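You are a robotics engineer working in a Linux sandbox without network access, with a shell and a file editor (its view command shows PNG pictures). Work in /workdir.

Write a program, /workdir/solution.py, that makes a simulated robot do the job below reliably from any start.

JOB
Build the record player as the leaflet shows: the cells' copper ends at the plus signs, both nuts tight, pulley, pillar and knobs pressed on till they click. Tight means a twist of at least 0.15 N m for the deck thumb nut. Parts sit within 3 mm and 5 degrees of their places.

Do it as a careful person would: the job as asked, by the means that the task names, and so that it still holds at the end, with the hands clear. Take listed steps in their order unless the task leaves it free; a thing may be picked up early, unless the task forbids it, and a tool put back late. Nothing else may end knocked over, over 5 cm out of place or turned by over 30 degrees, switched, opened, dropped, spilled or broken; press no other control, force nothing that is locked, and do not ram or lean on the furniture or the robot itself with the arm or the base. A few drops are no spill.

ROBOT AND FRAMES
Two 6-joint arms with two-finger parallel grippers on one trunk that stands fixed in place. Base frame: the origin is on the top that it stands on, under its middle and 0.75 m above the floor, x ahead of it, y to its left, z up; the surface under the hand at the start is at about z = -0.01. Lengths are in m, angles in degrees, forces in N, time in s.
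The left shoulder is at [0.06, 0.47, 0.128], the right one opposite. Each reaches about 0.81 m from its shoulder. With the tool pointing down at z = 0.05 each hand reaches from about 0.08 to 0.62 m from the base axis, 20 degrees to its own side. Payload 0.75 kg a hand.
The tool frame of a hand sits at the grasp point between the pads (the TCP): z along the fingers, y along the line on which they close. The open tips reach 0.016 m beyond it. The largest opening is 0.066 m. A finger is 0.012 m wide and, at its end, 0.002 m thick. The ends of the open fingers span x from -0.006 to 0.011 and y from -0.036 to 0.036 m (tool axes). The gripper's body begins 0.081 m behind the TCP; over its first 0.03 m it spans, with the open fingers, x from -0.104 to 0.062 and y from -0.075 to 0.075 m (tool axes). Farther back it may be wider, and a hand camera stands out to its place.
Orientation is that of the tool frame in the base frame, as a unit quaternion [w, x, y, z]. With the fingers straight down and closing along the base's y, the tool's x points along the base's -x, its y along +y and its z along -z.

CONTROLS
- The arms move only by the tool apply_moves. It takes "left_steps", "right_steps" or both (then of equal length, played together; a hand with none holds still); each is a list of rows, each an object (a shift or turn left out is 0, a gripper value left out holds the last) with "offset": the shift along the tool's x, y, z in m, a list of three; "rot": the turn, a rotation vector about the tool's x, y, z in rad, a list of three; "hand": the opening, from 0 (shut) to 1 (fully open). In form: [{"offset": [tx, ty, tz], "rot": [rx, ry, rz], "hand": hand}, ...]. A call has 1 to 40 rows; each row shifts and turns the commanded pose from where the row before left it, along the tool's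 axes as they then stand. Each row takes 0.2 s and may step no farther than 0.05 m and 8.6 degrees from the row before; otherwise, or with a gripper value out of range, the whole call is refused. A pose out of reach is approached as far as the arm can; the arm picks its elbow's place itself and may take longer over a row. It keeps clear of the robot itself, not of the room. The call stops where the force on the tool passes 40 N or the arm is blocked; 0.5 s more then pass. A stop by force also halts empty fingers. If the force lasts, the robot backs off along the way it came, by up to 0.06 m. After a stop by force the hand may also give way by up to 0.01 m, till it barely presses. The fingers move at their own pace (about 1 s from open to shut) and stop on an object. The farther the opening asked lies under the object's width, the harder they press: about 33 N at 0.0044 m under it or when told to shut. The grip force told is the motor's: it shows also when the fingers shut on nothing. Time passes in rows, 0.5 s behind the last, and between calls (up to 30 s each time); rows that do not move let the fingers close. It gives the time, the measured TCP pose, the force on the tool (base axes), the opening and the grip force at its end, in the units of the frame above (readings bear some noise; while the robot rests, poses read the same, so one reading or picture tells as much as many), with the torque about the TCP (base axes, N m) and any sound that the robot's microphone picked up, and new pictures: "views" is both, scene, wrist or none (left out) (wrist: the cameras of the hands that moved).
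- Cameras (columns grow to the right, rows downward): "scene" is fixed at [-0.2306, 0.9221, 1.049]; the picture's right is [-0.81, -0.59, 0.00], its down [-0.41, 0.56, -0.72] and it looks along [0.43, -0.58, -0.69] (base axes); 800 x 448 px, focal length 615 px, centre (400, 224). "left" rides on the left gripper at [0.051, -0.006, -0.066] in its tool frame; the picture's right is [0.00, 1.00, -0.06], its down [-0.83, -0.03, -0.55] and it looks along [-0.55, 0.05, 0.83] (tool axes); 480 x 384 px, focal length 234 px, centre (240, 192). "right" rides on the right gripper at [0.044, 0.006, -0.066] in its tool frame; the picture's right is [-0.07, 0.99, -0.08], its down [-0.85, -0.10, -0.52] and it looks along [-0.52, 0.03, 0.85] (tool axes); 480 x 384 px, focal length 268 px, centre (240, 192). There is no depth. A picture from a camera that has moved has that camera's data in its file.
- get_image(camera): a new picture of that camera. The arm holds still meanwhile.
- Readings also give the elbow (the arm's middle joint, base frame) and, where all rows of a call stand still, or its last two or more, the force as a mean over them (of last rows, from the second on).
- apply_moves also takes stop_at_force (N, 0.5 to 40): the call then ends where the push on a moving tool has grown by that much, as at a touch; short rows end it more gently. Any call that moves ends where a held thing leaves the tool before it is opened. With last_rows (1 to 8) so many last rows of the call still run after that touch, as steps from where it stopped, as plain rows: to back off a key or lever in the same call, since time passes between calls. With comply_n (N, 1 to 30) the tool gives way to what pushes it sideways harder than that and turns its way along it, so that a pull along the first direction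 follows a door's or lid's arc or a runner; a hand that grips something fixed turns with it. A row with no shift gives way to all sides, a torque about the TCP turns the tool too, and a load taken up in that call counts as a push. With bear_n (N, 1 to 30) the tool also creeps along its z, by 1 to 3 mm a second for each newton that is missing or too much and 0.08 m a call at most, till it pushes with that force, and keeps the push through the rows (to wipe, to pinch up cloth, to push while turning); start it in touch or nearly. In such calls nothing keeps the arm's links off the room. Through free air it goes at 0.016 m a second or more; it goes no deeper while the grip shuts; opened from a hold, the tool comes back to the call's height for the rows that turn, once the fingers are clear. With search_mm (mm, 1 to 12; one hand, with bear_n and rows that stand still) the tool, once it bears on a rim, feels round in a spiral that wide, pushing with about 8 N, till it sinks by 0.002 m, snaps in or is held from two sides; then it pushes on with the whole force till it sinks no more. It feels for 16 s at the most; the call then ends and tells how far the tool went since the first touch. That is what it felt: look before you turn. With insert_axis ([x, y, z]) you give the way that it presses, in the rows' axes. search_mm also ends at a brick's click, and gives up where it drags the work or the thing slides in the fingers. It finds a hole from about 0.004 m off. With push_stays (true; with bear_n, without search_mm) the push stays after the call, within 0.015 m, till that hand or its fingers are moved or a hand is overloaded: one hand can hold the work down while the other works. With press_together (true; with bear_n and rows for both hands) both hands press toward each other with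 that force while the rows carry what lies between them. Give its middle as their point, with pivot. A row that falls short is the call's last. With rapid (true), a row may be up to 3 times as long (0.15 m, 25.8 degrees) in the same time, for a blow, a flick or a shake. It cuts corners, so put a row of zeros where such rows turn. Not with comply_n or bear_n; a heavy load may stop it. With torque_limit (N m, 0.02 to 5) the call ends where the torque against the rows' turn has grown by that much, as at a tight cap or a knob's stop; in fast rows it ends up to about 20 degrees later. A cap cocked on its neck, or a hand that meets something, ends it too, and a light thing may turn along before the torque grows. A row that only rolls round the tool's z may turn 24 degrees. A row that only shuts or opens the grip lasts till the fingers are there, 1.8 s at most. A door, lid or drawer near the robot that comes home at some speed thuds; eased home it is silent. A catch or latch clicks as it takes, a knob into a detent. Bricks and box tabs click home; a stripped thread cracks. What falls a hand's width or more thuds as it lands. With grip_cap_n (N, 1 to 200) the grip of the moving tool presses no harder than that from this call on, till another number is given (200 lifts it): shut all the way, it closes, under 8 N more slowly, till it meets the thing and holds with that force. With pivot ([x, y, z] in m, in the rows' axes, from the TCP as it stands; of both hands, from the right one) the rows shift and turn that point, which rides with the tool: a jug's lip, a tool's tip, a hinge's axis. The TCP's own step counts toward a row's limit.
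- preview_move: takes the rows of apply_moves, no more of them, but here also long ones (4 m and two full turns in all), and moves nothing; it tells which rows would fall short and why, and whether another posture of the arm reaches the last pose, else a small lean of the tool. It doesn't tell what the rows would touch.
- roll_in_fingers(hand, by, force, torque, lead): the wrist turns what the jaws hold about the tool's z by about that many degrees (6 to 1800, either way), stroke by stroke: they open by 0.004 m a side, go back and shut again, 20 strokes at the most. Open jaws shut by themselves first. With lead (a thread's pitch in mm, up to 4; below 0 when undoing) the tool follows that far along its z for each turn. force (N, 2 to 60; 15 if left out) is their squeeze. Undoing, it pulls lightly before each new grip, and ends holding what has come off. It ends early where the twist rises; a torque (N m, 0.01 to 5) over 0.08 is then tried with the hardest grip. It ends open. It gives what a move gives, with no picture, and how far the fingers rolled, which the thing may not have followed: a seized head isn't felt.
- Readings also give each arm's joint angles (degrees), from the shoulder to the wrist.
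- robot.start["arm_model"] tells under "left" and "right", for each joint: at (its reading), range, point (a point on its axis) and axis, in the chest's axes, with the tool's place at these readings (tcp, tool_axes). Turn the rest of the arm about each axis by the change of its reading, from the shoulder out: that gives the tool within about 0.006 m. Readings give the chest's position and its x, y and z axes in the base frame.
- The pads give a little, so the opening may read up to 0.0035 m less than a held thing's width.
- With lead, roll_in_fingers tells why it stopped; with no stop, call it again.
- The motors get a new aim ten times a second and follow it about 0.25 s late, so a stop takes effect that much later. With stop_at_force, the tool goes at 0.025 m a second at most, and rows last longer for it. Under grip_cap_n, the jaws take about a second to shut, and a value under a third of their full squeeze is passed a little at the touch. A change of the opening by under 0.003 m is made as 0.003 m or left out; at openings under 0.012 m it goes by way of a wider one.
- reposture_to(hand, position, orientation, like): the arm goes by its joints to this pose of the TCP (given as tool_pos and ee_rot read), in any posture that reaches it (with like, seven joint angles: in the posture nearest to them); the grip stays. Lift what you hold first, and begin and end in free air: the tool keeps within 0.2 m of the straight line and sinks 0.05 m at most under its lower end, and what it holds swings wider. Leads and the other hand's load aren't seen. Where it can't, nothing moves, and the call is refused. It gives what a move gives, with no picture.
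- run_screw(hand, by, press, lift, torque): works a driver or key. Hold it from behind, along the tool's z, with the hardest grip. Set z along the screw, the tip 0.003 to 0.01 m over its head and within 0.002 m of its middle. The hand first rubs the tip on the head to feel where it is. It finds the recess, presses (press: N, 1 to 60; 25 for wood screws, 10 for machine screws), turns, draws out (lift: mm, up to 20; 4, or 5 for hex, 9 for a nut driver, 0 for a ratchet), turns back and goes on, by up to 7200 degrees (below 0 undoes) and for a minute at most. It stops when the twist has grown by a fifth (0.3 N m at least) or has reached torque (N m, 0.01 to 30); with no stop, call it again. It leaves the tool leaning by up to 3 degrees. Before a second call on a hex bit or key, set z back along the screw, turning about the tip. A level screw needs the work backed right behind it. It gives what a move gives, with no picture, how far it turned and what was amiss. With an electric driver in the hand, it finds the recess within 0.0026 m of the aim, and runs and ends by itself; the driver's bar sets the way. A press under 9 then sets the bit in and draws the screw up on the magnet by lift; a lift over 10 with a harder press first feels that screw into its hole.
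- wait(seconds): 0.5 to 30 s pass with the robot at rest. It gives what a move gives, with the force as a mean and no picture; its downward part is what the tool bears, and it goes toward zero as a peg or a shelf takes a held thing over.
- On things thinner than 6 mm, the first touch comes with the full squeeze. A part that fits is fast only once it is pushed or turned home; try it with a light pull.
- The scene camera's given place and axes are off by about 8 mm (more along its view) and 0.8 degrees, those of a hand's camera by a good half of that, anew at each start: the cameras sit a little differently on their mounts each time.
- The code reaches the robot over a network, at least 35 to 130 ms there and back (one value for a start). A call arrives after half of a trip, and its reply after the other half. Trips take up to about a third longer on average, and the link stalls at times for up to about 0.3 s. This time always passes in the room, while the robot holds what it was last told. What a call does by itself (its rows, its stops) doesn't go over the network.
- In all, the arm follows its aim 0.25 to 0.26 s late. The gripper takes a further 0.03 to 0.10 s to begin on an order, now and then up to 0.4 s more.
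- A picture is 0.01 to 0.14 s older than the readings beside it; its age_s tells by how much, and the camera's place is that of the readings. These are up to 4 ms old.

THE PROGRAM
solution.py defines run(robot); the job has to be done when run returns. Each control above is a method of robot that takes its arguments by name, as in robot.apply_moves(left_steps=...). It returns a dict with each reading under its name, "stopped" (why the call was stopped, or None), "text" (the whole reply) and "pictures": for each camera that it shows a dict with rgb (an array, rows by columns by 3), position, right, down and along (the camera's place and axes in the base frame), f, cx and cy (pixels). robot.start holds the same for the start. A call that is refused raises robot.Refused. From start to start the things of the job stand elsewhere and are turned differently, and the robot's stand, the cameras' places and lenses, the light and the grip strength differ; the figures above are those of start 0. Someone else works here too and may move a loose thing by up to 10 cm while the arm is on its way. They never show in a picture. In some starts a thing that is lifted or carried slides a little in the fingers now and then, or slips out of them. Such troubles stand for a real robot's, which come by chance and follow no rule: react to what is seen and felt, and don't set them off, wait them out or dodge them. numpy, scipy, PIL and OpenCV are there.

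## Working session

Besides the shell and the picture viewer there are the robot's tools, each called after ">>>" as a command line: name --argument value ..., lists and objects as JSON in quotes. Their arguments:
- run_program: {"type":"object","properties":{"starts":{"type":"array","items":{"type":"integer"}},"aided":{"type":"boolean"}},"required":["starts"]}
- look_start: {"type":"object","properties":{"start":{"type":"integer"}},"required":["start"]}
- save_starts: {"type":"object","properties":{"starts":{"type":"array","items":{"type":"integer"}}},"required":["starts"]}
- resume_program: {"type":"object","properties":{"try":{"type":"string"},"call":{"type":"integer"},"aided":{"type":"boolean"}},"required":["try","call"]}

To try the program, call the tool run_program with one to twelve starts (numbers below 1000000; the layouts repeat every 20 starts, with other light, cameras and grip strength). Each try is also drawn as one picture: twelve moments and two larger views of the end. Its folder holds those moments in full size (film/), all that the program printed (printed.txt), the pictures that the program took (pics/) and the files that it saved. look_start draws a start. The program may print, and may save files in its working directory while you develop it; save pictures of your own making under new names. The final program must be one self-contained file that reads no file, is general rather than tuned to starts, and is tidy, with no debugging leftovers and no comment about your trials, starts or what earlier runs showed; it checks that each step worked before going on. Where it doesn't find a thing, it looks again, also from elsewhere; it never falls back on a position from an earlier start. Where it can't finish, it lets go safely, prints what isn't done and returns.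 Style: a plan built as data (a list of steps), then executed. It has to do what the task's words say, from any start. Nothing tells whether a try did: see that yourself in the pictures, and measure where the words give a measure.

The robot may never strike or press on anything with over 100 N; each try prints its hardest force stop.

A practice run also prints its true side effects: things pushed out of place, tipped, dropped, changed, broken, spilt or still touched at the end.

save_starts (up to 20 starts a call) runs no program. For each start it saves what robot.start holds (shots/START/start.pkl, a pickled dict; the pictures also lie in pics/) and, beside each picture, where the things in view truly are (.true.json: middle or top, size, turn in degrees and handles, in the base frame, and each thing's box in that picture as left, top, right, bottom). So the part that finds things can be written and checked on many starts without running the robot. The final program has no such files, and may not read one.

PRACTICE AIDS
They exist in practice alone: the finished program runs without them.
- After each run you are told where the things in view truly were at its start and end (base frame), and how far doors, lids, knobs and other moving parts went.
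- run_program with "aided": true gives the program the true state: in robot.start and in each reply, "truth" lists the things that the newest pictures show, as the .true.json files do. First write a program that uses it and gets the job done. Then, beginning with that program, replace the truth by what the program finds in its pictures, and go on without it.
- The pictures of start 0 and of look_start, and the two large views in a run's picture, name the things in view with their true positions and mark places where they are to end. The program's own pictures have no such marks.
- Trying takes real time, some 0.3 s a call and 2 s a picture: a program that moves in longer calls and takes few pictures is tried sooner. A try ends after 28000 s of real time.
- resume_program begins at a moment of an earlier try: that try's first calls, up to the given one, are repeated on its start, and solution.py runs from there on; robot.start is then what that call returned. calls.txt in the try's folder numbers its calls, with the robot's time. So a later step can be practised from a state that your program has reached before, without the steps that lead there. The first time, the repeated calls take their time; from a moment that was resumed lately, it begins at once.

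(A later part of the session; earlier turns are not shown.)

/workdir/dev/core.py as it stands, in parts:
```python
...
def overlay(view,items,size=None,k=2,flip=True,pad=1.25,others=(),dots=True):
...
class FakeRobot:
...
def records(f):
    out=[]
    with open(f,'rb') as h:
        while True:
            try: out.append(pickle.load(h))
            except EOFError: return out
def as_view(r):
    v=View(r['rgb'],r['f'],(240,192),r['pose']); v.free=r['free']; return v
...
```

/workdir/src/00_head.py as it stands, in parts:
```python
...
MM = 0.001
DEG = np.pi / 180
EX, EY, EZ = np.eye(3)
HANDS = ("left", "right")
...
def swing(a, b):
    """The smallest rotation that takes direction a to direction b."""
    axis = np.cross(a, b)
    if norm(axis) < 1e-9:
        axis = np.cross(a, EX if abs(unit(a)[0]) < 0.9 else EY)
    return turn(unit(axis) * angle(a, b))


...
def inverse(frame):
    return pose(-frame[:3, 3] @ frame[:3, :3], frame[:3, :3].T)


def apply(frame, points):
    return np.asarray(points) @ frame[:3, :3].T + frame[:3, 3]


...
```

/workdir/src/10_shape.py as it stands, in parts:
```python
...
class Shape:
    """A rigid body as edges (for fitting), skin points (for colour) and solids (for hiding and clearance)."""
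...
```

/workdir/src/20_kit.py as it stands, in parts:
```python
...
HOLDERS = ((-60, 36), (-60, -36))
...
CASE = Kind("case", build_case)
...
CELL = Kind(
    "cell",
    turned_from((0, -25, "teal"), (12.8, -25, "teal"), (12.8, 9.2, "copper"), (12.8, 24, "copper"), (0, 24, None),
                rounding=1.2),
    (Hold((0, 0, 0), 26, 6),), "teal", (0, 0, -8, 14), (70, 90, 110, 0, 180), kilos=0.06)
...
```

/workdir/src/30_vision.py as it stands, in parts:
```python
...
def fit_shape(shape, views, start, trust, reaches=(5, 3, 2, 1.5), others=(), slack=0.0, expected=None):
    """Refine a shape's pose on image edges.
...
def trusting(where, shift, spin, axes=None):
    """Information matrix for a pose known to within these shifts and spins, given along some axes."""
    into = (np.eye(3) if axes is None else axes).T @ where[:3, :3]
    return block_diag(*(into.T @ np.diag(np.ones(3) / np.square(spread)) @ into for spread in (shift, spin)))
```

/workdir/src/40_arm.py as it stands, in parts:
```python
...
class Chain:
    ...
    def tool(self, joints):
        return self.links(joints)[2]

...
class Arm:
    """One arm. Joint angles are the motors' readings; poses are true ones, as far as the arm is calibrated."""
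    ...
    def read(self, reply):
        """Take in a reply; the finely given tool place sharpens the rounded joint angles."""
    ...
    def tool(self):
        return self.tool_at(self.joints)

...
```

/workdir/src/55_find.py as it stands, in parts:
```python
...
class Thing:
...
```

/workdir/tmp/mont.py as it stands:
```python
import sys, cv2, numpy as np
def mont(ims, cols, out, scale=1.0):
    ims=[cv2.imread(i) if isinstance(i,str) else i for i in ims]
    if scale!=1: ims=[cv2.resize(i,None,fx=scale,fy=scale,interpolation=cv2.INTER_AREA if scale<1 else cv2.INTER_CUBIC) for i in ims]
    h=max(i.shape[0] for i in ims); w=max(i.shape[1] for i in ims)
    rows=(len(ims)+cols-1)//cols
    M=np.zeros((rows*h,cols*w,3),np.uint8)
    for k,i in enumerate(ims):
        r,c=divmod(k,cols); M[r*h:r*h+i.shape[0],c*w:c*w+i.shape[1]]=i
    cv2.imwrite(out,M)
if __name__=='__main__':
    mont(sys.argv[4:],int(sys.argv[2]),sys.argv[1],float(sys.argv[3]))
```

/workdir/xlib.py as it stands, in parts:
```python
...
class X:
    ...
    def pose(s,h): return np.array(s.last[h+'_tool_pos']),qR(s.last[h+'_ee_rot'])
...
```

```bash
cd /workdir && cat src/30_vision.py src/55_find.py; cat dev/core.py dev/show.py dev/ed.py dev/build.sh
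```

```text
# ---------------------------------------------------------------------------
# Pictures, and fitting shapes to their edges
# ---------------------------------------------------------------------------

OPPONENT = np.array([[1 / 3, 1 / 3, 1 / 3], [0.8, -0.8, 0], [0.35, 0.35, -0.7]], np.float32)


class View:
    """One picture with its camera's pose; `free` marks the pixels that the robot itself does not cover."""

    def __init__(self, rgb, focal, centre, camera_pose):
        self.rgb = np.ascontiguousarray(rgb, np.uint8)
        self.focal, self.centre, self.pose = focal, np.array(centre) - 0.5, camera_pose
        self.free = np.ones(self.rgb.shape[:2], np.uint8)
        self.memo = {}

    def seen_from(self, frame):
        """The same picture with its camera's pose given in another frame."""
        other = copy.copy(self)
        other.pose = inverse(frame) @ self.pose
        return other

    def slopes(self):
        """Colour gradients along columns and rows, and the contrast that counts as a clear edge at each pixel."""
        if "slopes" not in self.memo:
            colour = cv2.GaussianBlur(self.rgb.astype(np.float32) @ OPPONENT.T, (0, 0), 0.7)
            clear = 1.2 + 0.02 * cv2.GaussianBlur(colour[..., 0], (0, 0), 2.0)
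            self.memo["slopes"] = cv2.Scharr(colour, -1, 1, 0) / 32, cv2.Scharr(colour, -1, 0, 1) / 32, clear
        return self.memo["slopes"]

    def edge_field(self):
        """The edges, widened a little, as vectors of twice their normal's direction."""
        if "field" not in self.memo:
            by_column, by_row, clear = self.slopes()
            doubled = ((by_column + 1j * by_row) ** 2).sum(-1)
            self.memo["field"] = ndimage.gaussian_filter(doubled / (abs(doubled) + 1.5 * clear ** 2), 0.7)
        return self.memo["field"]

    def project(self, points):
        local = (points - self.pose[:3, 3]) @ self.pose[:3, :3]
        return local[..., :2] / np.maximum(local[..., 2:], 1e-4) * self.focal + self.centre

    def rays(self, pixels):
        flat = (np.asarray(pixels) - self.centre) / self.focal
        return unit(np.concatenate([flat, np.ones_like(flat[..., :1])], -1)) @ self.pose[:3, :3].T

    def shows(self, points):
        return lookup(self.free, self.project(points)) > 0


def lookup(image, pixels):
    """The image's values at the nearest pixels; zero outside it."""
    column, row = np.moveaxis(np.rint(np.clip(pixels, -1, 9999)).astype(np.int32), -1, 0)
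    height, width = image.shape[:2]
    inside = (column >= 0) & (column < width) & (row >= 0) & (row < height)
    values = image[np.where(inside, row, 0), np.where(inside, column, 0)]
    return values * inside.reshape(inside.shape + (1,) * (image.ndim - 2))


def sample(image, pixels):
    return cv2.remap(image, pixels.astype(np.float32), None, cv2.INTER_CUBIC, borderMode=cv2.BORDER_REPLICATE)


def unhidden(view, shape, where, points, wanted, others):
    """The numbers of those wanted points of a placed shape that nothing hides from the view."""
    eye = apply(inverse(where), view.pose[:3, 3])
    index = np.flatnonzero(wanted & view.shows(apply(where, points)))
    index = index[~shape.hides(points[index], eye)]
    for other in others:
        index = index[~other.hides(apply(where, points[index]), view.pose[:3, 3])]
    return index


def visible_outline(view, shape, where, others=(), reach=2.0):
    """The edge points of a placed shape that the view can show: index, point, image normal and weight."""
    eye = apply(inverse(where), view.pose[:3, 3])
    points, insets, tangents, weight = shape.outline(eye, (reach + 1.5) / view.focal)
    index = unhidden(view, shape, where, points, weight > 0, others)
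    points = (points + insets)[index]
    step = view.project(apply(where, points + 1e-5 * tangents[index])) - view.project(apply(where, points))
    return index, points, unit(np.c_[step[:, 1], -step[:, 0]]), weight[index]


def find_edges(view, pixels, normals, reach):
    """Along each normal, the offset of the likeliest edge and how clear it is (0 to 1)."""
    offsets = np.arange(-int(2 * reach) - 1, int(2 * reach) + 2) / 2
    line = pixels[:, None] + offsets[:, None] * normals[:, None]
    side = np.c_[-normals[:, 1], normals[:, 0]][:, None]
    by_column, by_row, clear = view.slopes()
    by_column, by_row = (sum(sample(g, line + k * side) for k in (-1.2, 0, 1.2)) / 3 for g in (by_column, by_row))
    nx, ny = normals[:, None, :1], normals[:, None, 1:]
    across, along = norm(by_column * nx + by_row * ny), norm(by_row * nx - by_column * ny)
    strength = np.maximum(across - along, 0) / sample(clear, line)
    before, here, after = across[:, :-2], across[:, 1:-1], across[:, 2:]
    strength = (strength * lookup(view.free, line))[:, 1:-1] * (here >= before) * (here > after)
    found = offsets[1:-1] + 0.25 * (before - after) / np.minimum(before - 2 * here + after, -1e-6)
    appeal = strength / (strength + 2.5) * np.exp(-(offsets[1:-1] / reach) ** 2)
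    best = np.arange(len(pixels)), appeal.argmax(1)
    return np.clip(found[best], -reach - 1, reach + 1), strength[best] ** 2 / (strength[best] ** 2 + 0.5)


@dataclass
class Fit:
    pose: np.ndarray
    information: np.ndarray
    support: float      # share of the expected outline that the pictures confirm
    seen: float         # how many outline points were in view
    stretch: float = 0.0        # by what share the shape looks larger than it is modelled


def fit_shape(shape, views, start, trust, reaches=(5, 3, 2, 1.5), others=(), slack=0.0, expected=None):
    """Refine a shape's pose on image edges.

    `trust` is the information matrix of the expected pose, for twists in the shape's frame;
    `slack` is how far each camera may stand off its given place.
    """
    where = start
    expected = start if expected is None else expected
    for reach in reaches:
        terms = []
        for view in views:
            _, points, normals, weight = visible_outline(view, shape, where, others, reach)
            if len(points) < 4:
                continue
            offset, clear = find_edges(view, view.project(apply(where, points)), normals, reach)
            into = inverse(view.pose) @ where
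            local = apply(into, points)
            pull = np.c_[normals, -dot(normals, local[:, :2]) / local[:, 2]] * view.focal / local[:, 2:]
            pull = pull @ into[:3, :3]
            play = normals * slack * view.focal / local[:, 2:]
            terms.append((np.c_[pull, np.cross(points, pull)], play, offset, clear, weight, dot(pull, points)))
        if not terms:
            return Fit(where, np.zeros((6, 6)), 0.0, 0.0)
        offset, clear, weight, growth = (np.concatenate([term[i] for term in terms]) for i in (2, 3, 4, 5))
        jacobian = np.c_[np.vstack([term[0] for term in terms]), block_diag(*(term[1] for term in terms))]
        prior = block_diag(trust, np.eye(2 * len(terms)))
        drift = np.r_[to_twist(inverse(where) @ expected), np.zeros(2 * len(terms))]
        miss = offset
        for width in np.array([0.7, 0.45, 0.3, 0.3]) * reach:
            share = weight * clear / (1 + (miss / width) ** 2) ** 2 / (0.4 * reach) ** 2
            normal = jacobian.T @ (jacobian * share[:, None])
            step = np.linalg.solve(normal + prior, jacobian.T @ (share * offset) + prior @ drift)
            miss = offset - jacobian @ step
        where = where @ from_twist(step)
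    support = np.sum(weight * clear * np.exp(-(miss / 0.9) ** 2)) / np.sum(weight)
    growth -= jacobian @ np.linalg.solve(normal + prior, jacobian.T @ (share * growth))
    return Fit(where, normal[:6, :6], support, np.sum(weight), share * growth @ miss / (share * growth @ growth + 1))


def trusting(where, shift, spin, axes=None):
    """Information matrix for a pose known to within these shifts and spins, given along some axes."""
    into = (np.eye(3) if axes is None else axes).T @ where[:3, :3]
    return block_diag(*(into.T @ np.diag(np.ones(3) / np.square(spread)) @ into for spread in (shift, spin)))
# ---------------------------------------------------------------------------
# Finding things in pictures
# ---------------------------------------------------------------------------

GRID_STEP = 3 * MM
GRID = np.stack(np.meshgrid(np.arange(-0.06, 0.74, GRID_STEP), np.arange(-0.66, 0.66, GRID_STEP), [0.0],
                            indexing="ij"), -1)[:, :, 0]


def peaks(score, apart, count):
    """The grid places of the highest local maxima."""
    top = (score == ndimage.maximum_filter(score, 2 * int(apart / GRID_STEP) + 1)) & (score > 0)
    return [tuple(cell) for cell in np.argwhere(top)[np.argsort(-score[top])[:count]]]


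def level_edges(views, height):
    """Edges on which the views agree at this height, as vectors of twice their direction."""
    total, count = 0.0, 0.5
    for view in views:
        pixels = view.project(GRID + np.multiply.outer(height, EZ))
        shown = cv2.erode(lookup(view.free, pixels), np.ones((3, 3))) * (norm(GRID - view.pose[:3, 3]) < 0.5)
        plan = sample(cv2.GaussianBlur(view.rgb, (0, 0), 1.2), pixels).astype(np.float32) @ OPPONENT.T
        doubled = ((cv2.Sobel(plan, -1, 0, 1) + 1j * cv2.Sobel(plan, -1, 1, 0)) ** 2).sum(-1)
        total, count = total + shown * doubled / (abs(doubled) + 40 ** 2), count + shown
    return ndimage.gaussian_filter(total / count, 1.0)


def rectangles(views, height, half, scales, count=3):
    """Likely level rectangles of this size: the pose of their middle, and their scale."""
    spectrum = np.fft.fft2(level_edges(views, height))
    options = list(itertools.product(scales, np.arange(0, np.pi, 6 / max(half))))
    corners = np.array([complex(i * half[0], j * half[1]) for i, j in SQUARE]) * MM / GRID_STEP
    sides = np.roll(corners, -1) - corners
    border = corners + np.linspace(0, 1, 200)[:, None] * sides
    best, choice = np.zeros(spectrum.shape), np.zeros(spectrum.shape, int)
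    for index, (scale, yaw) in enumerate(options):
        cells, template = np.rint(border * scale * np.exp(1j * yaw)), np.zeros_like(spectrum)
        np.add.at(template, (cells.real.astype(int), cells.imag.astype(int)),
                  np.broadcast_to(-(sides * np.exp(1j * yaw)) ** 2 / abs(sides), cells.shape))
        score = np.fft.ifft2(spectrum * np.fft.fft2(template).conj()).real
        best, choice = np.maximum(best, score), np.where(score > best, index, choice)
    return [(pose(GRID[cell] + height * EZ, turn(options[choice[cell]][1] * EZ)), options[choice[cell]][0])
            for cell in peaks(best, 0.03, count)]


def circles(views, height, radius):
    """For each grid place, how well the views show a level circle round it."""
    reach = np.arange(-int(radius / GRID_STEP) - 2, int(radius / GRID_STEP) + 3)
    offset = reach[:, None] + 1j * reach
    band = np.exp(-(abs(offset) - radius / GRID_STEP) ** 2)
    return ndimage.correlate(level_edges(views, height), band * np.exp(2j * np.angle(offset)) / band.sum()).real


def nearest_views(views, points, count):
    """The views that show most of these points, and largest."""
    points = np.reshape(points, (-1, 3))
    worth = [np.mean(view.shows(points) / norm(points - view.pose[:3, 3])) for view in views]
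    return [views[i] for i in np.argsort(worth)[::-1][:count] if worth[i] > 0]


class Palette:
    """Tells how surely a pixel shows a paint rather than the usual colours of the workplace."""

    LOW, STEP, SIZE = np.array([-1.1, -1.7, -2.2]), np.array([0.06, 0.06, 0.15]), (46, 46, 24)

    def __init__(self, views, board_points, table_points):
        def colours(view, points):
            return lookup(view.rgb, view.project(points[view.shows(points)]))

        self.grey = {arm: np.median(np.vstack([colours(view, board_points) for view in views if view.arm is arm]), 0)
                     for arm in {view.arm for view in views}}
        seen = np.concatenate([self.bins(colours(view, table_points), view.arm) for view in views])
        usual = ndimage.gaussian_filter(np.bincount(seen, minlength=np.prod(self.SIZE)).reshape(self.SIZE) / len(seen), 0.7)
        centres = self.LOW + self.STEP * np.indices(self.SIZE).reshape(3, -1).T
        self.odds = np.array([np.exp(-0.5 * norm((centres - mean) / spread) ** 2) for mean, spread in PAINTS.values()])
        self.odds /= self.odds.sum(1, keepdims=True)
        self.odds = (self.odds / (self.odds + 2 * usual.ravel() + 2e-5)).astype(np.float32)

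    def bins(self, rgb, arm):
        tint = np.log(rgb / self.grey[arm] + 0.06) @ np.array([[1, -1, 0], [0, -1, 1], [1 / 3] * 3]).T
        index = np.rint((tint - self.LOW) / self.STEP).astype(int)
        return np.ravel_multi_index(tuple(np.moveaxis(index, -1, 0)), self.SIZE, mode="clip").astype(np.uint16)

    def sureness(self, view, pixels, paint):
        if "bins" not in view.memo:
            view.memo["bins"] = self.bins(cv2.GaussianBlur(view.rgb, (0, 0), 0.7), view.arm)
        return self.odds[paint, lookup(view.memo["bins"], pixels)]


def likely_places(kind, scale, views, palette, ground, allowed, count):
    """Grid places at which most views show this kind's colour or rim."""
    size, paint = kind.mark[3] * MM / GRID_STEP, list(PAINTS).index(kind.paint)
    points = GRID + (ground + min(kind.mark[3], 13) * MM)[..., None] * EZ
    total, weight = 0.0, 3.0
    for view in views:
        pixels = view.project(points)
        shown = lookup(view.free, pixels)
        sure = palette.sureness(view, pixels, paint) * shown
        worth = shown * np.maximum(1 / norm(points - view.pose[:3, 3]) ** 2 - 4, 0)
        total += worth * (cv2.GaussianBlur(sure, (0, 0), 0.55 * size) - cv2.GaussianBlur(sure, (0, 0), 1.4 * size))
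        weight += worth
    score = total / weight
    if kind.rim:
        score += 0.4 * circles(views, ground + kind.rim[1] * scale * MM, kind.rim[0] * scale * MM)
    return [points[cell] for cell in peaks(score * allowed - 0.02, 1.2 * kind.mark[3] * MM, count)]


def likeness(shape, views, palette, where, shifts=np.zeros((1, 3)), others=()):
    """For each shift of the pose, how well the edges and how well the colours agree with the views (0 to 1)."""
    edges, edge_count, colours, colour_count = np.zeros(len(shifts)), 5.0, np.zeros(len(shifts)), 2.0
    middle = apply(where, shape.middle)
    for view in views:
        moves = (view.project(middle + shifts) - view.project(middle))[:, None]
        _, points, normals, weight = visible_outline(view, shape, where, others)
        found = lookup(view.edge_field(), view.project(apply(where, points)) + moves)
        edges, edge_count = edges + (found * (normals @ (1, -1j)) ** 2).real @ weight, edge_count + weight.sum()
        eye = apply(inverse(where), view.pose[:3, 3])
        facing = dot(unit(eye - shape.skin[:, :3]), shape.skin[:, 3:6])
        index = unhidden(view, shape, where, shape.skin[:, :3], (facing > 0.3) & (shape.skin[:, 6] != STEEL), others)
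        pixels = view.project(apply(where, shape.skin[index, :3])) + moves
        colours += palette.sureness(view, pixels, shape.skin[index, 6].astype(int)) @ facing[index]
        colour_count += facing[index].sum()
    return edges / edge_count, colours / colour_count


def stances(kind):
    """The rotations to try for a loose part, and for each whether it lies flat."""
    for tilt in kind.tilts:
        count = 1 + int(17 * abs(np.sin(tilt * DEG))) if kind.is_round else 7 + int(norm(kind.mark[:2]))
        for rotation in about(2, np.arange(count) * 2 * np.pi / count) @ about(1, tilt * DEG):
            yield rotation, tilt % 90 == 0


def resting(shape, rotation, place):
    """The pose at which a shape so turned has its origin over the place and its lowest point level with it."""
    return pose(place - (shape.edges[:, :3] @ rotation[2]).min() * EZ, rotation)


def recognise(kind, shape, views, palette, place, floors, others=()):
    """The best pose of a loose part whose mark is near this place, and a score for it."""
    span = int(np.clip(kind.mark[3] / 3, 4, 12))
    steps = np.arange(-span, span + 1) * 1.8 * MM
    guesses = {True: [], False: []}
    for rotation, flat in stances(kind):
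        lifts = np.unique(floors) if flat else np.arange(min(floors), max(floors) + 2 * MM, 3 * MM)
        shifts = np.array(list(itertools.product(steps, steps, lifts - lifts[0])))
        where = resting(shape, rotation, np.r_[(place - rotation @ kind.mark[:3] * shape.unit)[:2], lifts[0]])
        edges, colours = likeness(shape, views[:4], palette, where, shifts, others)
        score = edges + 0.4 * colours
        guesses[flat].append((score.max(), shifted(where, shifts[score.argmax()])))
    found = []
    for options, count, shift, spin, worth in ((guesses[True], 3, (3, 3, 1), (0.3, 0.3, 6), 1.0),
                                               (guesses[True] + guesses[False], 3, 3, 8, 0.85)):
        for _, where in sorted(options, key=lambda guess: -guess[0])[:count]:
            trust = trusting(where, np.multiply(shift, MM), np.radians(spin))
            fit = fit_shape(shape, views, where, trust, (4, 3, 2.5, 2, 1.5), others, 0.6 * MM)
            found.append((worth * rating(kind, shape, views, palette, fit, others), fit.pose))
    return max(found, key=lambda option: option[0])


def spill(kind, shape, view, palette, where):
    """How much of the part's colour shows just outside its outline."""
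    hull = cv2.convexHull(view.project(apply(where, shape.edges[:, :3])).astype(np.float32))[:, 0]
    out = about(2, np.arange(24) * np.pi / 12)[:, :2, 0]
    margin = 1 + 1.2 * MM * view.focal / norm(where[:3, 3] - view.pose[:3, 3])
    return palette.sureness(view, hull[(hull @ out.T).argmax(0)] + margin * out, list(PAINTS).index(kind.paint)).mean()


def rating(kind, shape, views, palette, fit, others=()):
    colours = likeness(shape, views, palette, fit.pose, others=others)[1][0]
    beyond = np.mean([spill(kind, shape, view, palette, fit.pose) for view in views])
    return fit.support * np.sqrt(max(colours - (0.4 if kind.paint == "dark" else 1) * beyond, 0))


STEEL = list(PAINTS).index("steel")


@dataclass(eq=False)
class Thing:
    kind: Kind
    shape: Shape
    pose: np.ndarray

    @property
    def middle(self):
        return apply(self.pose, self.shape.middle)

    def distance(self, points):
        return self.shape.distance(apply(inverse(self.pose), points))

    def hides(self, points, eye):
        return self.shape.hides(apply(inverse(self.pose), points), apply(inverse(self.pose), eye))
import glob,sys,pickle,json,time,os
sys.path[:0]=['/workdir/tmp']
from mont import mont
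for f in sorted(glob.glob('/workdir/src/*.py')): exec(compile(open(f).read(),f,'exec'),globals())
np.set_printoptions(precision=2,suppress=True,linewidth=200)
def truth(st):
    seen={}
    for c in ['scene','left','right']:
        for t in json.load(open(f'/workdir/shots/{st%20}/pics/000_{c}.true.json'))['things']: seen[(t['name'],tuple(t['centre']))]=t
    return list(seen.values())
def overlay(view,items,size=None,k=2,flip=True,pad=1.25,others=(),dots=True):
    pts=[]
    for sh,T in items:
        i,p,n,w=visible_outline(view,sh,T,others); pts.append(view.project(apply(T,p)))
    H,W=view.rgb.shape[:2]
    if size and len(pts[0]):
        lo,hi=pts[0].min(0),pts[0].max(0); c=(lo+hi)/2; k=size/((hi-lo).max()*pad+6); out=(size,size)
    elif size: c=np.array([W-1,H-1])/2; k=size/W; out=(size,size)
    else: c=np.array([W-1,H-1])/2; out=(int(W*k),int(H*k))
    s=-k if flip else k; o=(np.array(out)-1)/2-s*c
    src=view.rgb[...,::-1].copy(); src[...,0]=np.where(view.free>0,src[...,0],src[...,0]//2+60)
    im=cv2.warpAffine(src,np.array([[s,0,o[0]],[0,s,o[1]]]),out,flags=cv2.INTER_CUBIC)
    for P,col in zip(pts if dots else [],itertools.cycle([(0,255,0),(255,0,255),(255,255,0),(0,128,255)])):
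        for u in P*s+o: cv2.circle(im,tuple((u*16).astype(int)),14,col,-1,cv2.LINE_AA,4)
    return im
class FakeRobot:
    def __init__(s,st): s.start=pickle.load(open(f'/workdir/shots/{st}/start.pkl','rb'))
def load_survey(st):
    rb=FakeRobot(st); arms={h:Arm(rb,h) for h in HANDS}; views=[]
    f=sorted(glob.glob(f'/workdir/runs/*_start{st}/survey.pkl'))[-1]
    for h,q,o,p,t in pickle.load(open(f,'rb')):
        a=arms[h]; a.joints,a.opening=q,o
        v=HandView(a,p); v.given=pose(p['position'],np.transpose([p['right'],p['down'],p['along']])); views.append(v)
    return rb,arms,views
def load_cal(st):
    rb,arms,views=load_survey(st); c,pts=pickle.load(open(f'/workdir/tmp/cal{st}.pkl','rb'))
    for h in HANDS: arms[h].zero_error,arms[h].mount=c[h]
    for v in views: v.place()
    return rb,arms,views,pts
def ortho(views,z,step=.0015,x=(.68,0),y=(.56,-.56),far=.45):
    g=np.stack(np.meshgrid(np.arange(*x,-step),np.arange(*y,-step),[z],indexing='ij'),-1)[:,:,0].astype(np.float32); S=[]
    for v in views:
        u=v.project(g); im=sample(v.rgb,u).astype(np.float16); im[(lookup(v.free,u)==0)|(norm(g-v.pose[:3,3])>far)]=np.nan; S.append(im)
    S=np.sort(np.array(S),0); n=np.isfinite(S).sum(0)
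    return np.nan_to_num(np.take_along_axis(S,(n//2)[None],0)[0]).astype(np.uint8)[...,::-1].copy()
NAMES={'record player case':CASE,'deck plate':DECK,'turntable motor':MOTOR,'small loudspeaker':SPEAKER,'baby cell':CELL,'idler wheel':IDLER,'turntable platter':PLATTER,'tone arm':TONE_ARM,'counterweight':WEIGHT,'deck thumb nut':NUT,'motor pulley':PULLEY,'tone arm pillar':PILLAR,'push-on control cap':KNOB}
def truth_map(T,case):
    c=[t for t in T if t['name']=='record player case'][0]
    return case@inverse(pose(np.r_[c['centre'][:2],c['foot_top_z'][0]],turn(EZ*c['yaw']*DEG)))
def records(f):
    out=[]
    with open(f,'rb') as h:
        while True:
            try: out.append(pickle.load(h))
            except EOFError: return out
def as_view(r):
    v=View(r['rgb'],r['f'],(240,192),r['pose']); v.free=r['free']; return v
KN={k.name:k for k in KINDS+(CASE,DECK)}
def misfits(views,plates):
    out=[]
    for v in views:
        o=[]
        for th in plates:
            i,p,n,w=visible_outline(v,th.shape,th.pose,[x for x in plates[:2] if x is not th],5)
            if len(p)>8:
                off,cl=find_edges(v,v.project(apply(th.pose,p)),n,5); o.append((n,off,cl*w))
        x=np.zeros(2)
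        if o:
            n,off,w=(np.concatenate(c) for c in zip(*o))
            for k in range(6):
                W=w/(1+((off-n@x)/1)**2)**2; x=np.linalg.solve(n.T@(n*W[:,None])+np.eye(2)*.3,n.T@(W*off))
        out.append(norm(x))
    return np.array(out)
exec(open('/workdir/dev/core.py').read())
# usage: show.py cols size  run:pic[:kind] ...   (kind: crop on that part; "-" no overlay)
import functools
@functools.cache
def recs(r): return records(glob.glob(f'/workdir/runs/{r.split("/")[0]}_start{r.split("/")[1]}/views.pkl')[0])
def draw(spec,size):
    r,n,*k=spec.split(':'); R=recs(r)[int(n)]; v=as_view(R); v.rgb=(255*(v.rgb/255)**.7).astype(np.uint8); k=k[0] if k else ''
    items=[(nm,KN[nm].build(Shape(R['unit']/MM)),p) for nm,p in R['parts'] or []]
    if R['held']: items.insert(0,(R['held'],KN[R['held']].build(Shape(R['unit']/MM)),R['tool']@R['grip']))
    items.sort(key=lambda i:(not i[0].startswith(k.strip('-') or '?'),norm(apply(i[2],i[1].middle)-R['tool'][:3,3])))
    it=[i[1:] for i in items]
    if k.strip('-'):
        im=overlay(v,it,size,pad=1.7,dots='-' not in k)
    else: im=overlay(v,it,k=size/384,dots='-' not in k)
    return cv2.putText(im,spec,(3,14),0,.45,(0,255,255))
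if __name__=='__main__': mont([draw(s,int(sys.argv[2])) for s in sys.argv[3:]],int(sys.argv[1]),'/workdir/tmp/a.png')
def sub(f,a,b):
    s=open(f).read(); assert s.count(a)==1,(f,a,s.count(a)); open(f,'w').write(s.replace(a,b))
def cut(f,a,b,new):
    s=open(f).read(); i=s.index(a); j=s.index(b,i) if b else len(s); open(f,'w').write(s[:i]+new+s[j:])
cd /workdir; python3 - "$@" <<'PY'
import glob,sys
open('solution.py','w').write('\n\n\n'.join(open(f).read().strip('\n') for f in sorted(glob.glob('src/*.py'))+sys.argv[1:])+'\n')
PY
```

```bash
cd /workdir && ls runs/017_start9 runs/017_start9/film runs/017_start16; tail -5 runs/017_start9/calls.txt | cut -c1-300; tail -4 runs/017_start16/calls.txt | cut -c1-300; cat runs/017_start16/printed.txt | cut -c1-400 | tail -20
```

```text
runs/017_start16:
calls.txt
film
film.png
moves.pkl
out.txt
pics
printed.txt
solution.py
views.pkl

runs/017_start9:
calls.txt
film
film.png
moves.pkl
out.txt
pics
printed.txt
solution.py
views.pkl

runs/017_start9/film:
00_0s.png
01_21s.png
02_33s.png
03_50s.png
04_71s.png
05_89s.png
06_100s.png
07_122s.png
08_144s.png
09_171s.png
10_192s.png
11_216s.png
120 207.8 s apply_moves
121 209.0 s apply_moves
122 210.2 s apply_moves
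123 211.9 s apply_moves
124 216.4 s apply_moves
42 81.8 s apply_moves
43 82.9 s apply_moves
44 84.1 s apply_moves
45 86.3 s apply_moves
```

View /workdir/runs/017_start16/film.png

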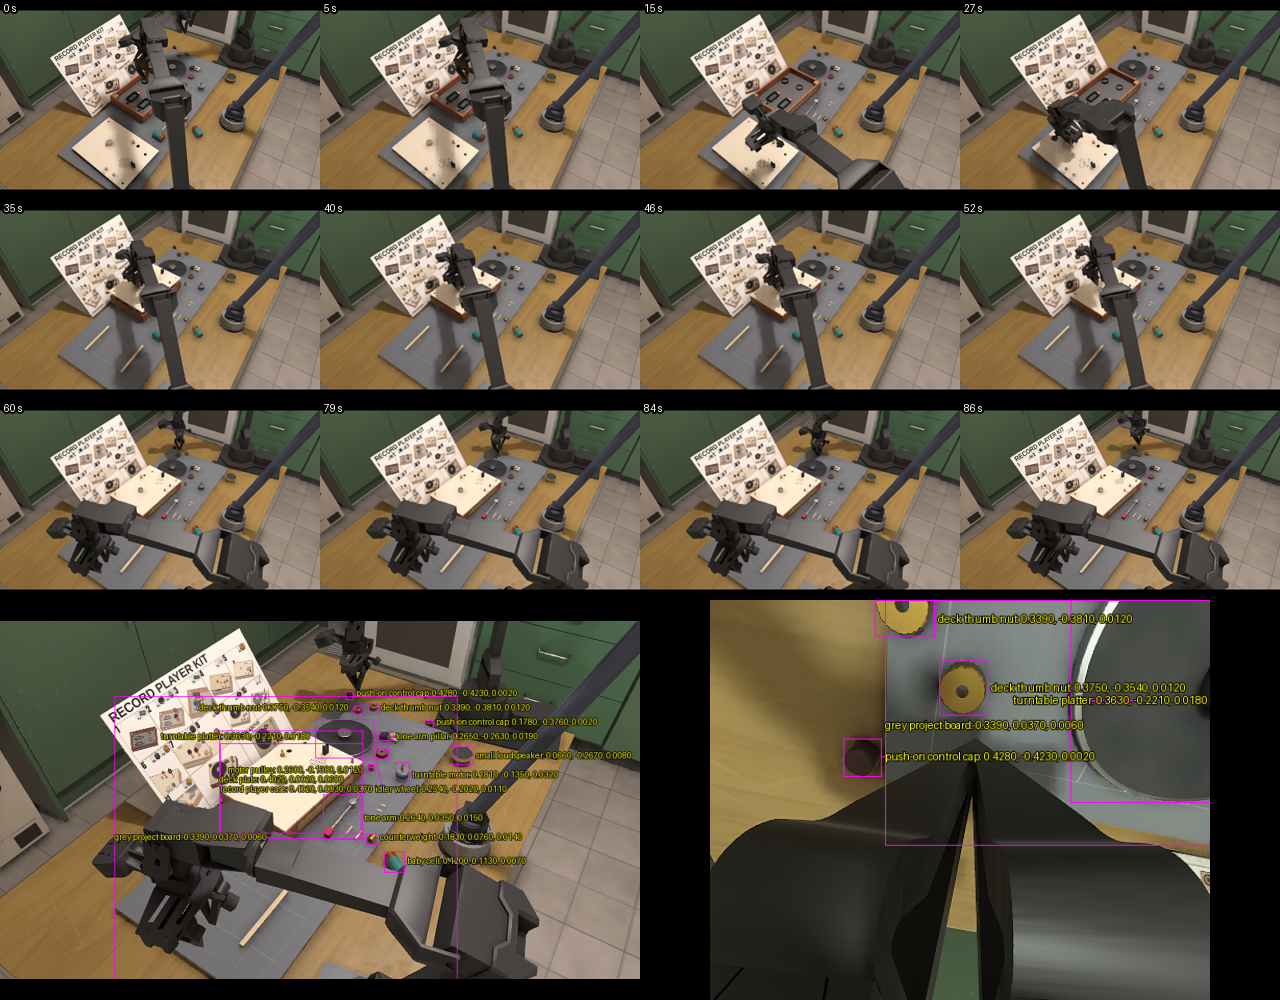

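```bash
cd /workdir && cat > /tmp/a.py <<'E'
exec(open('/workdir/dev/core.py').read())
for st,n in((16,6),(9,14)):
    M=records(f'/workdir/runs/017_start{st}/moves.pkl'); print(st,len(M))
    rb=FakeRobot(st); arms={h:Arm(rb,h) for h in HANDS}
    for name,q0,a0,aims,q,F,T,o,s,k in M[-n:]:
        c=arms[name].chain
        print(name,len(aims),(c.tool(q)[:3,3]/MM).round(1),'roll %.0f'%(q[5]/DEG),F,T,o,s,k)
E
python3 /tmp/a.py
```

```text
16 34
right 32 [ 379.4 -356.4   48.9] roll 18 [ 0.7 -0.2  2.3] [-0.01  0.13 -0.01] 0.035 0.1 {'rest': 1, 'opening': np.float64(0.03448577060537644)}
right 5 [ 379.4 -356.4   34. ] roll 19 [-0.2 -1.3  3.5] [-0.01  0.11  0.04] 0.035 0.0 {}
right 3 [ 379.3 -356.4   27.7] roll 19 [0.1 0.7 3.3] [-0.02  0.1  -0.04] 0.035 0.1 {}
right 3 [ 379.5 -356.2   23.9] roll 18 [0.6 0.6 3.1] [-0.01  0.1   0.  ] 0.035 0.1 {}
right 0 [ 379.3 -356.2   23.7] roll 18 [1.76 0.27 3.08] [ 0.    0.1  -0.03] 0.0234 24.4 {'opening': 0.0, 'rest': 2, 'grip_cap_n': 200}
right 19 [ 380.3 -347.    95.9] roll 20 [-0.1  0.2 -0.5] [ 0.03 -0.01  0.  ] 0.0 19.1 {'rest': 1}
9 97
right 3 [ 270.5 -119.3   78.3] roll 160 [ 3.8  6.7 -1.6] [-0.03  0.07 -0.09] 0.0227 8.9 {}
right 0 [ 270.5 -119.7   78.4] roll 160 [-1.23 -2.1  -0.85] [ 0.09 -0.03  0.01] 0.0335 0.0 {'opening': np.float64(0.033742987238934014), 'rest': 2}
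right 17 [ 268.6 -116.2   80.2] roll -160 [ 3.7  6.2 -1.1] [ 0.01 -0.04 -0.06] 0.0335 0.1 {'rapid': True}
right 3 [ 268.4 -117.    78.9] roll -160 [0.1 0.1 0.8] [ 0.05 -0.06  0.02] 0.0335 0.0 {}
right 0 [ 269.  -117.5   78. ] roll -160 [1.39 2.82 3.87] [-0.11 -0.03  0.09] 0.023 8.3 {'opening': 0.0, 'rest': 2, 'grip_cap_n': 10}
right 17 [ 270.9 -118.5   78.2] roll 160 [ 2.6  2.4 -2.3] [ 0.08 -0.04  0.19] 0.023 8.6 {'rapid': True}
right 3 [ 270.8 -118.5   78.3] roll 160 [ 4.7  8.4 -2. ] [-0.14 -0.05  0.04] 0.0227 8.7 {}
right 0 [ 270.8 -118.9   78.4] roll 160 [-1.22 -2.16 -0.54] [0.08 0.   0.03] 0.0338 0.1 {'opening': np.float64(0.033742987238934014), 'rest': 2}
right 16 [ 267.6 -115.9   80.8] roll -160 [ 3.8  7.1 -0.4] [-0.06  0.03 -0.1 ] 0.0338 0.0 {'rapid': True}
right 3 [ 267.3 -116.9   78. ] roll -161 [-1.3 -1.3  0.4] [ 0.06 -0.11 -0.06] 0.0338 0.0 {}
right 3 [ 268.3 -116.8   80.1] roll -160 [ 3.5  7.2 -2.3] [-0.03  0.05  0.08] 0.0338 0.1 {}
right 3 [ 269.  -117.7   77.9] roll -161 [-0.8 -0.8  1.5] [ 0.06 -0.05 -0.12] 0.0338 0.1 {}
right 0 [ 268.3 -117.9   76.8] roll -161 [-1.11 -0.04  1.79] [-0.09 -0.07 -0.1 ] 0.023 8.3 {'opening': 0.0, 'rest': 2, 'grip_cap_n': 10}
right 17 [ 272.8 -127.9   78.3] roll 134 [-2.8 -2.8  0. ] [ 0.03 -0.05 -0.08] 0.0 0.2 {'rapid': True}
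```

```bash
cd /workdir && grep -l "cell" runs/01[56]_*/out.txt; for f in $(grep -l "cell" runs/016_*/out.txt); do grep -v "^      c" $f | cut -c1-200 | head -40; done
```

```text
runs/015_start4/out.txt
runs/016_start4/out.txt
STEP first cell, copper end at the plus sign 2 1.5
  inspect cell moved [0.4 -0.1 -0.1] tilt 90 pic 1
      m [-0.5 -0.0 0.5]
      m [-0.4 0.2 0.3]
      m [-0.6 0.5 -1.5]
TROUBLE the fingers missed the cell
```

```bash
cd /workdir && grep -n -i "STEP\|pic\|truth" runs/015_start4/out.txt | cut -c1-160 | sed -n 1,60p
```

```text
1:STEP first cell, copper end at the plus sign 2 1.5
2:  inspect cell moved [0.5 -0.2 -0.1] tilt 90 pic 1
6:  picked left refit [-0.2 0.3 0.1] off [-0.6 -0.0 -1.5] w 23.7/24.6 33N pic 2
7:  grip moved [0.1 0.2 -0.6] [-0.0 -0.5 0.2] pic 3
9:  grip moved [-0.0 0.1 0.1] [0.0 -0.0 -0.2] pic 4
104:  truth [([0.248, 0.12, 0.021], 11, [0.007, 0.036]), ([0.463, 0.056, 0.037], 21, [0.016, 0.058])]
105:STEP second cell, copper end at the plus sign 114 147.3
106:  inspect cell moved [1.2 1.5 -3.2] tilt 72 pic 7
110:  picked left refit [-0.2 0.4 -0.3] off [4.5 0.1 1.6] w 23.2/24.6 33N pic 8
111:  grip moved [-1.1 0.2 -1.4] [-0.1 0.7 0.9] pic 9
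113:  grip moved [0.1 -0.0 -0.1] [-0.0 0.1 0.3] pic 10
131:  truth [([0.249, 0.12, 0.021], 11, [0.007, 0.036]), ([0.397, 0.062, 0.039], 10, [0.024, 0.053])]
```

```bash
cd /workdir && cat > /tmp/a.py <<'E'
exec(open('/workdir/dev/core.py').read())
R=records('/workdir/runs/015_start4/views.pkl'); print(len(R),[r['tag'][:8] for r in R])
ims=[]
for i in (3,4,5,6,9,10,11,12):
    if i>=len(R): continue
    im=(255*(R[i]['rgb']/255)**.55).astype(np.uint8)[::-1,::-1,::-1]
    im=cv2.resize(im[0:300,70:400],None,fx=1.25,fy=1.25,interpolation=cv2.INTER_CUBIC); ims.append(cv2.putText(im.copy(),str(i),(3,14),0,.5,(0,255,255)))
mont(ims,4,'/workdir/tmp/a.png')
E
python3 /tmp/a.py; sed -n 113,131p runs/015_start4/out.txt
```

```text
12 ['first ce', 'first ce', 'first ce', 'first ce', 'first ce', 'first ce', 'second c', 'second c', 'second c', 'second c', 'second c', 'second c']
  grip moved [0.1 -0.0 -0.1] [-0.0 0.1 0.3] pic 10
  base moved [-0.3 0.1 -0.0]
  feel_in at [-1.0 0.3 0.8] lean 7 toolx [0.1 1.0]
      c [-0.0 -0.0 2.5] 0N [-0.0 0.2 1.1] -5
      c [0.0 0.0 0.0] 0N [0.2 0.7 -1.7] -2
      c [0.0 0.0 -3.0] 0N [0.3 0.6 -2.2] -2
  IN at [0.3 0.6 -2.2]
      c [0.3 0.6 -4.7] 0N [0.2 0.4 -2.2] 2
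      c [0.2 0.4 -4.7] 0N [0.3 0.2 -2.2] 4
      c [0.3 0.2 -4.7] 6N [0.3 0.1 -2.2] 12
      c [0.3 0.1 -4.7] 6N [0.3 0.1 -2.1] 10
      c [0.3 0.1 -4.6] 12N [0.4 0.2 -2.1] 11
      c [0.4 0.2 -4.6] 12N [0.4 0.0 -2.2] 14
      c [0.4 0.0 -4.7] 18N [0.4 0.2 -2.3] 12
      c [0.4 0.2 -4.8] 18N [0.4 -0.0 -2.3] 16
      c [0.4 -0.0 -4.8] 24N [0.6 -0.0 -2.3] 21
      c [0.6 -0.0 -4.8] 24N [0.5 0.1 -2.3] 24
      c [0.5 0.1 -2.3] 0N [0.0 0.0 -2.1] -1
  truth [([0.249, 0.12, 0.021], 11, [0.007, 0.036]), ([0.397, 0.062, 0.039], 10, [0.024, 0.053])]
```

View /workdir/tmp/a.png

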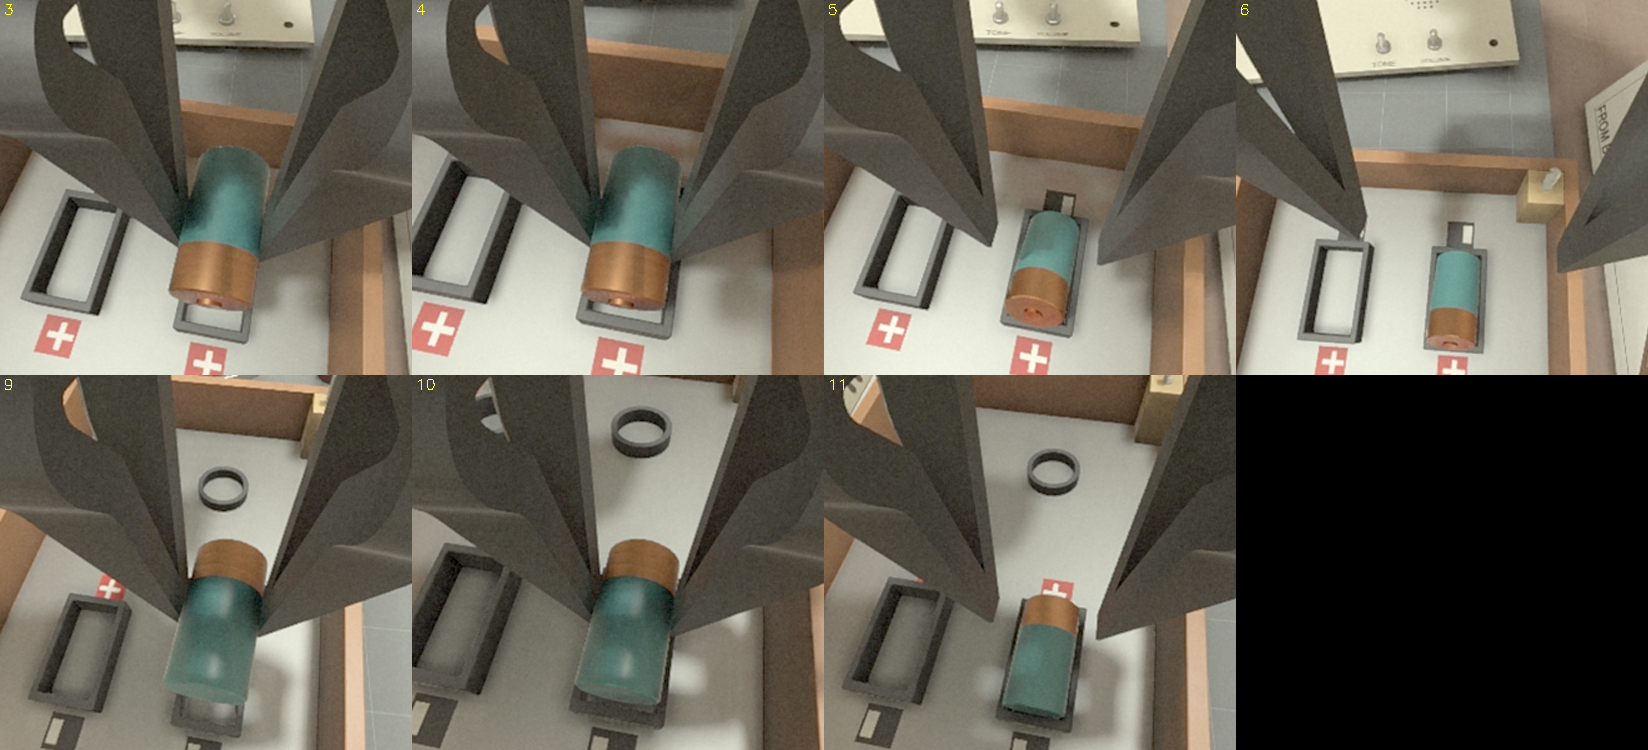

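```bash
cd /workdir && cat > /tmp/a.py <<'E'
exec(open('/workdir/dev/core.py').read())
R=records('/workdir/runs/015_start4/views.pkl'); ims=[]
r=R[11]; v=as_view(r); v.rgb=(255*(v.rgb/255)**.55).astype(np.uint8); s=r['unit']/MM
case=r['parts'][0][1]; cs=CASE.build(Shape(s)); cell=CELL.build(Shape(s))
case=fit_shape(cs,[v],case,trusting(case,2*MM,.2*DEG),(7,5,3,2)).pose
print([t for t in r['truth'] if 'cell' in t['name'] or 'case' in t['name']])
for z in (23,31):
    T=case@pose(np.multiply((*HOLDERS[1],z),r['unit']),swing(EZ,EX))
    f=fit_shape(cell,[v],T,trusting(T,3*MM,2*DEG),(5,4,3,2),[Thing(CASE,cs,case)]); print(z,apply(inverse(case),f.pose[:3,3])/r['unit'],f.support)
    ims.append(overlay(v,[(cell,T),(cs,case)],500,pad=1.6))
ims.append(overlay(v,[(cell,T),(cs,case)],500,pad=1.6,dots=False))
mont(ims,3,'/workdir/tmp/a.png')
E
python3 /tmp/a.py
```

```text
[{'name': 'record player case', 'centre': [0.427, 0.004, 0.039], 'size': [0.265, 0.189, 0.06], 'yaw': -94.0, 'tilt': 0, 'foot_top_z': [0.009, 0.069]}, {'name': 'baby cell', 'centre': [0.249, 0.12, 0.021], 'size': [0.047, 0.025, 0.025], 'yaw': 89.0, 'tilt': 11, 'foot_top_z': [0.007, 0.036]}, {'name': 'baby cell', 'centre': [0.397, 0.062, 0.039], 'size': [0.047, 0.025, 0.025], 'yaw': -95.0, 'tilt': 10, 'foot_top_z': [0.024, 0.053]}]
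23 [-59.84 -35.83  29.86] 0.6798015777509236
31 [-59.9  -35.15  30.15] 0.7608221632837135
```

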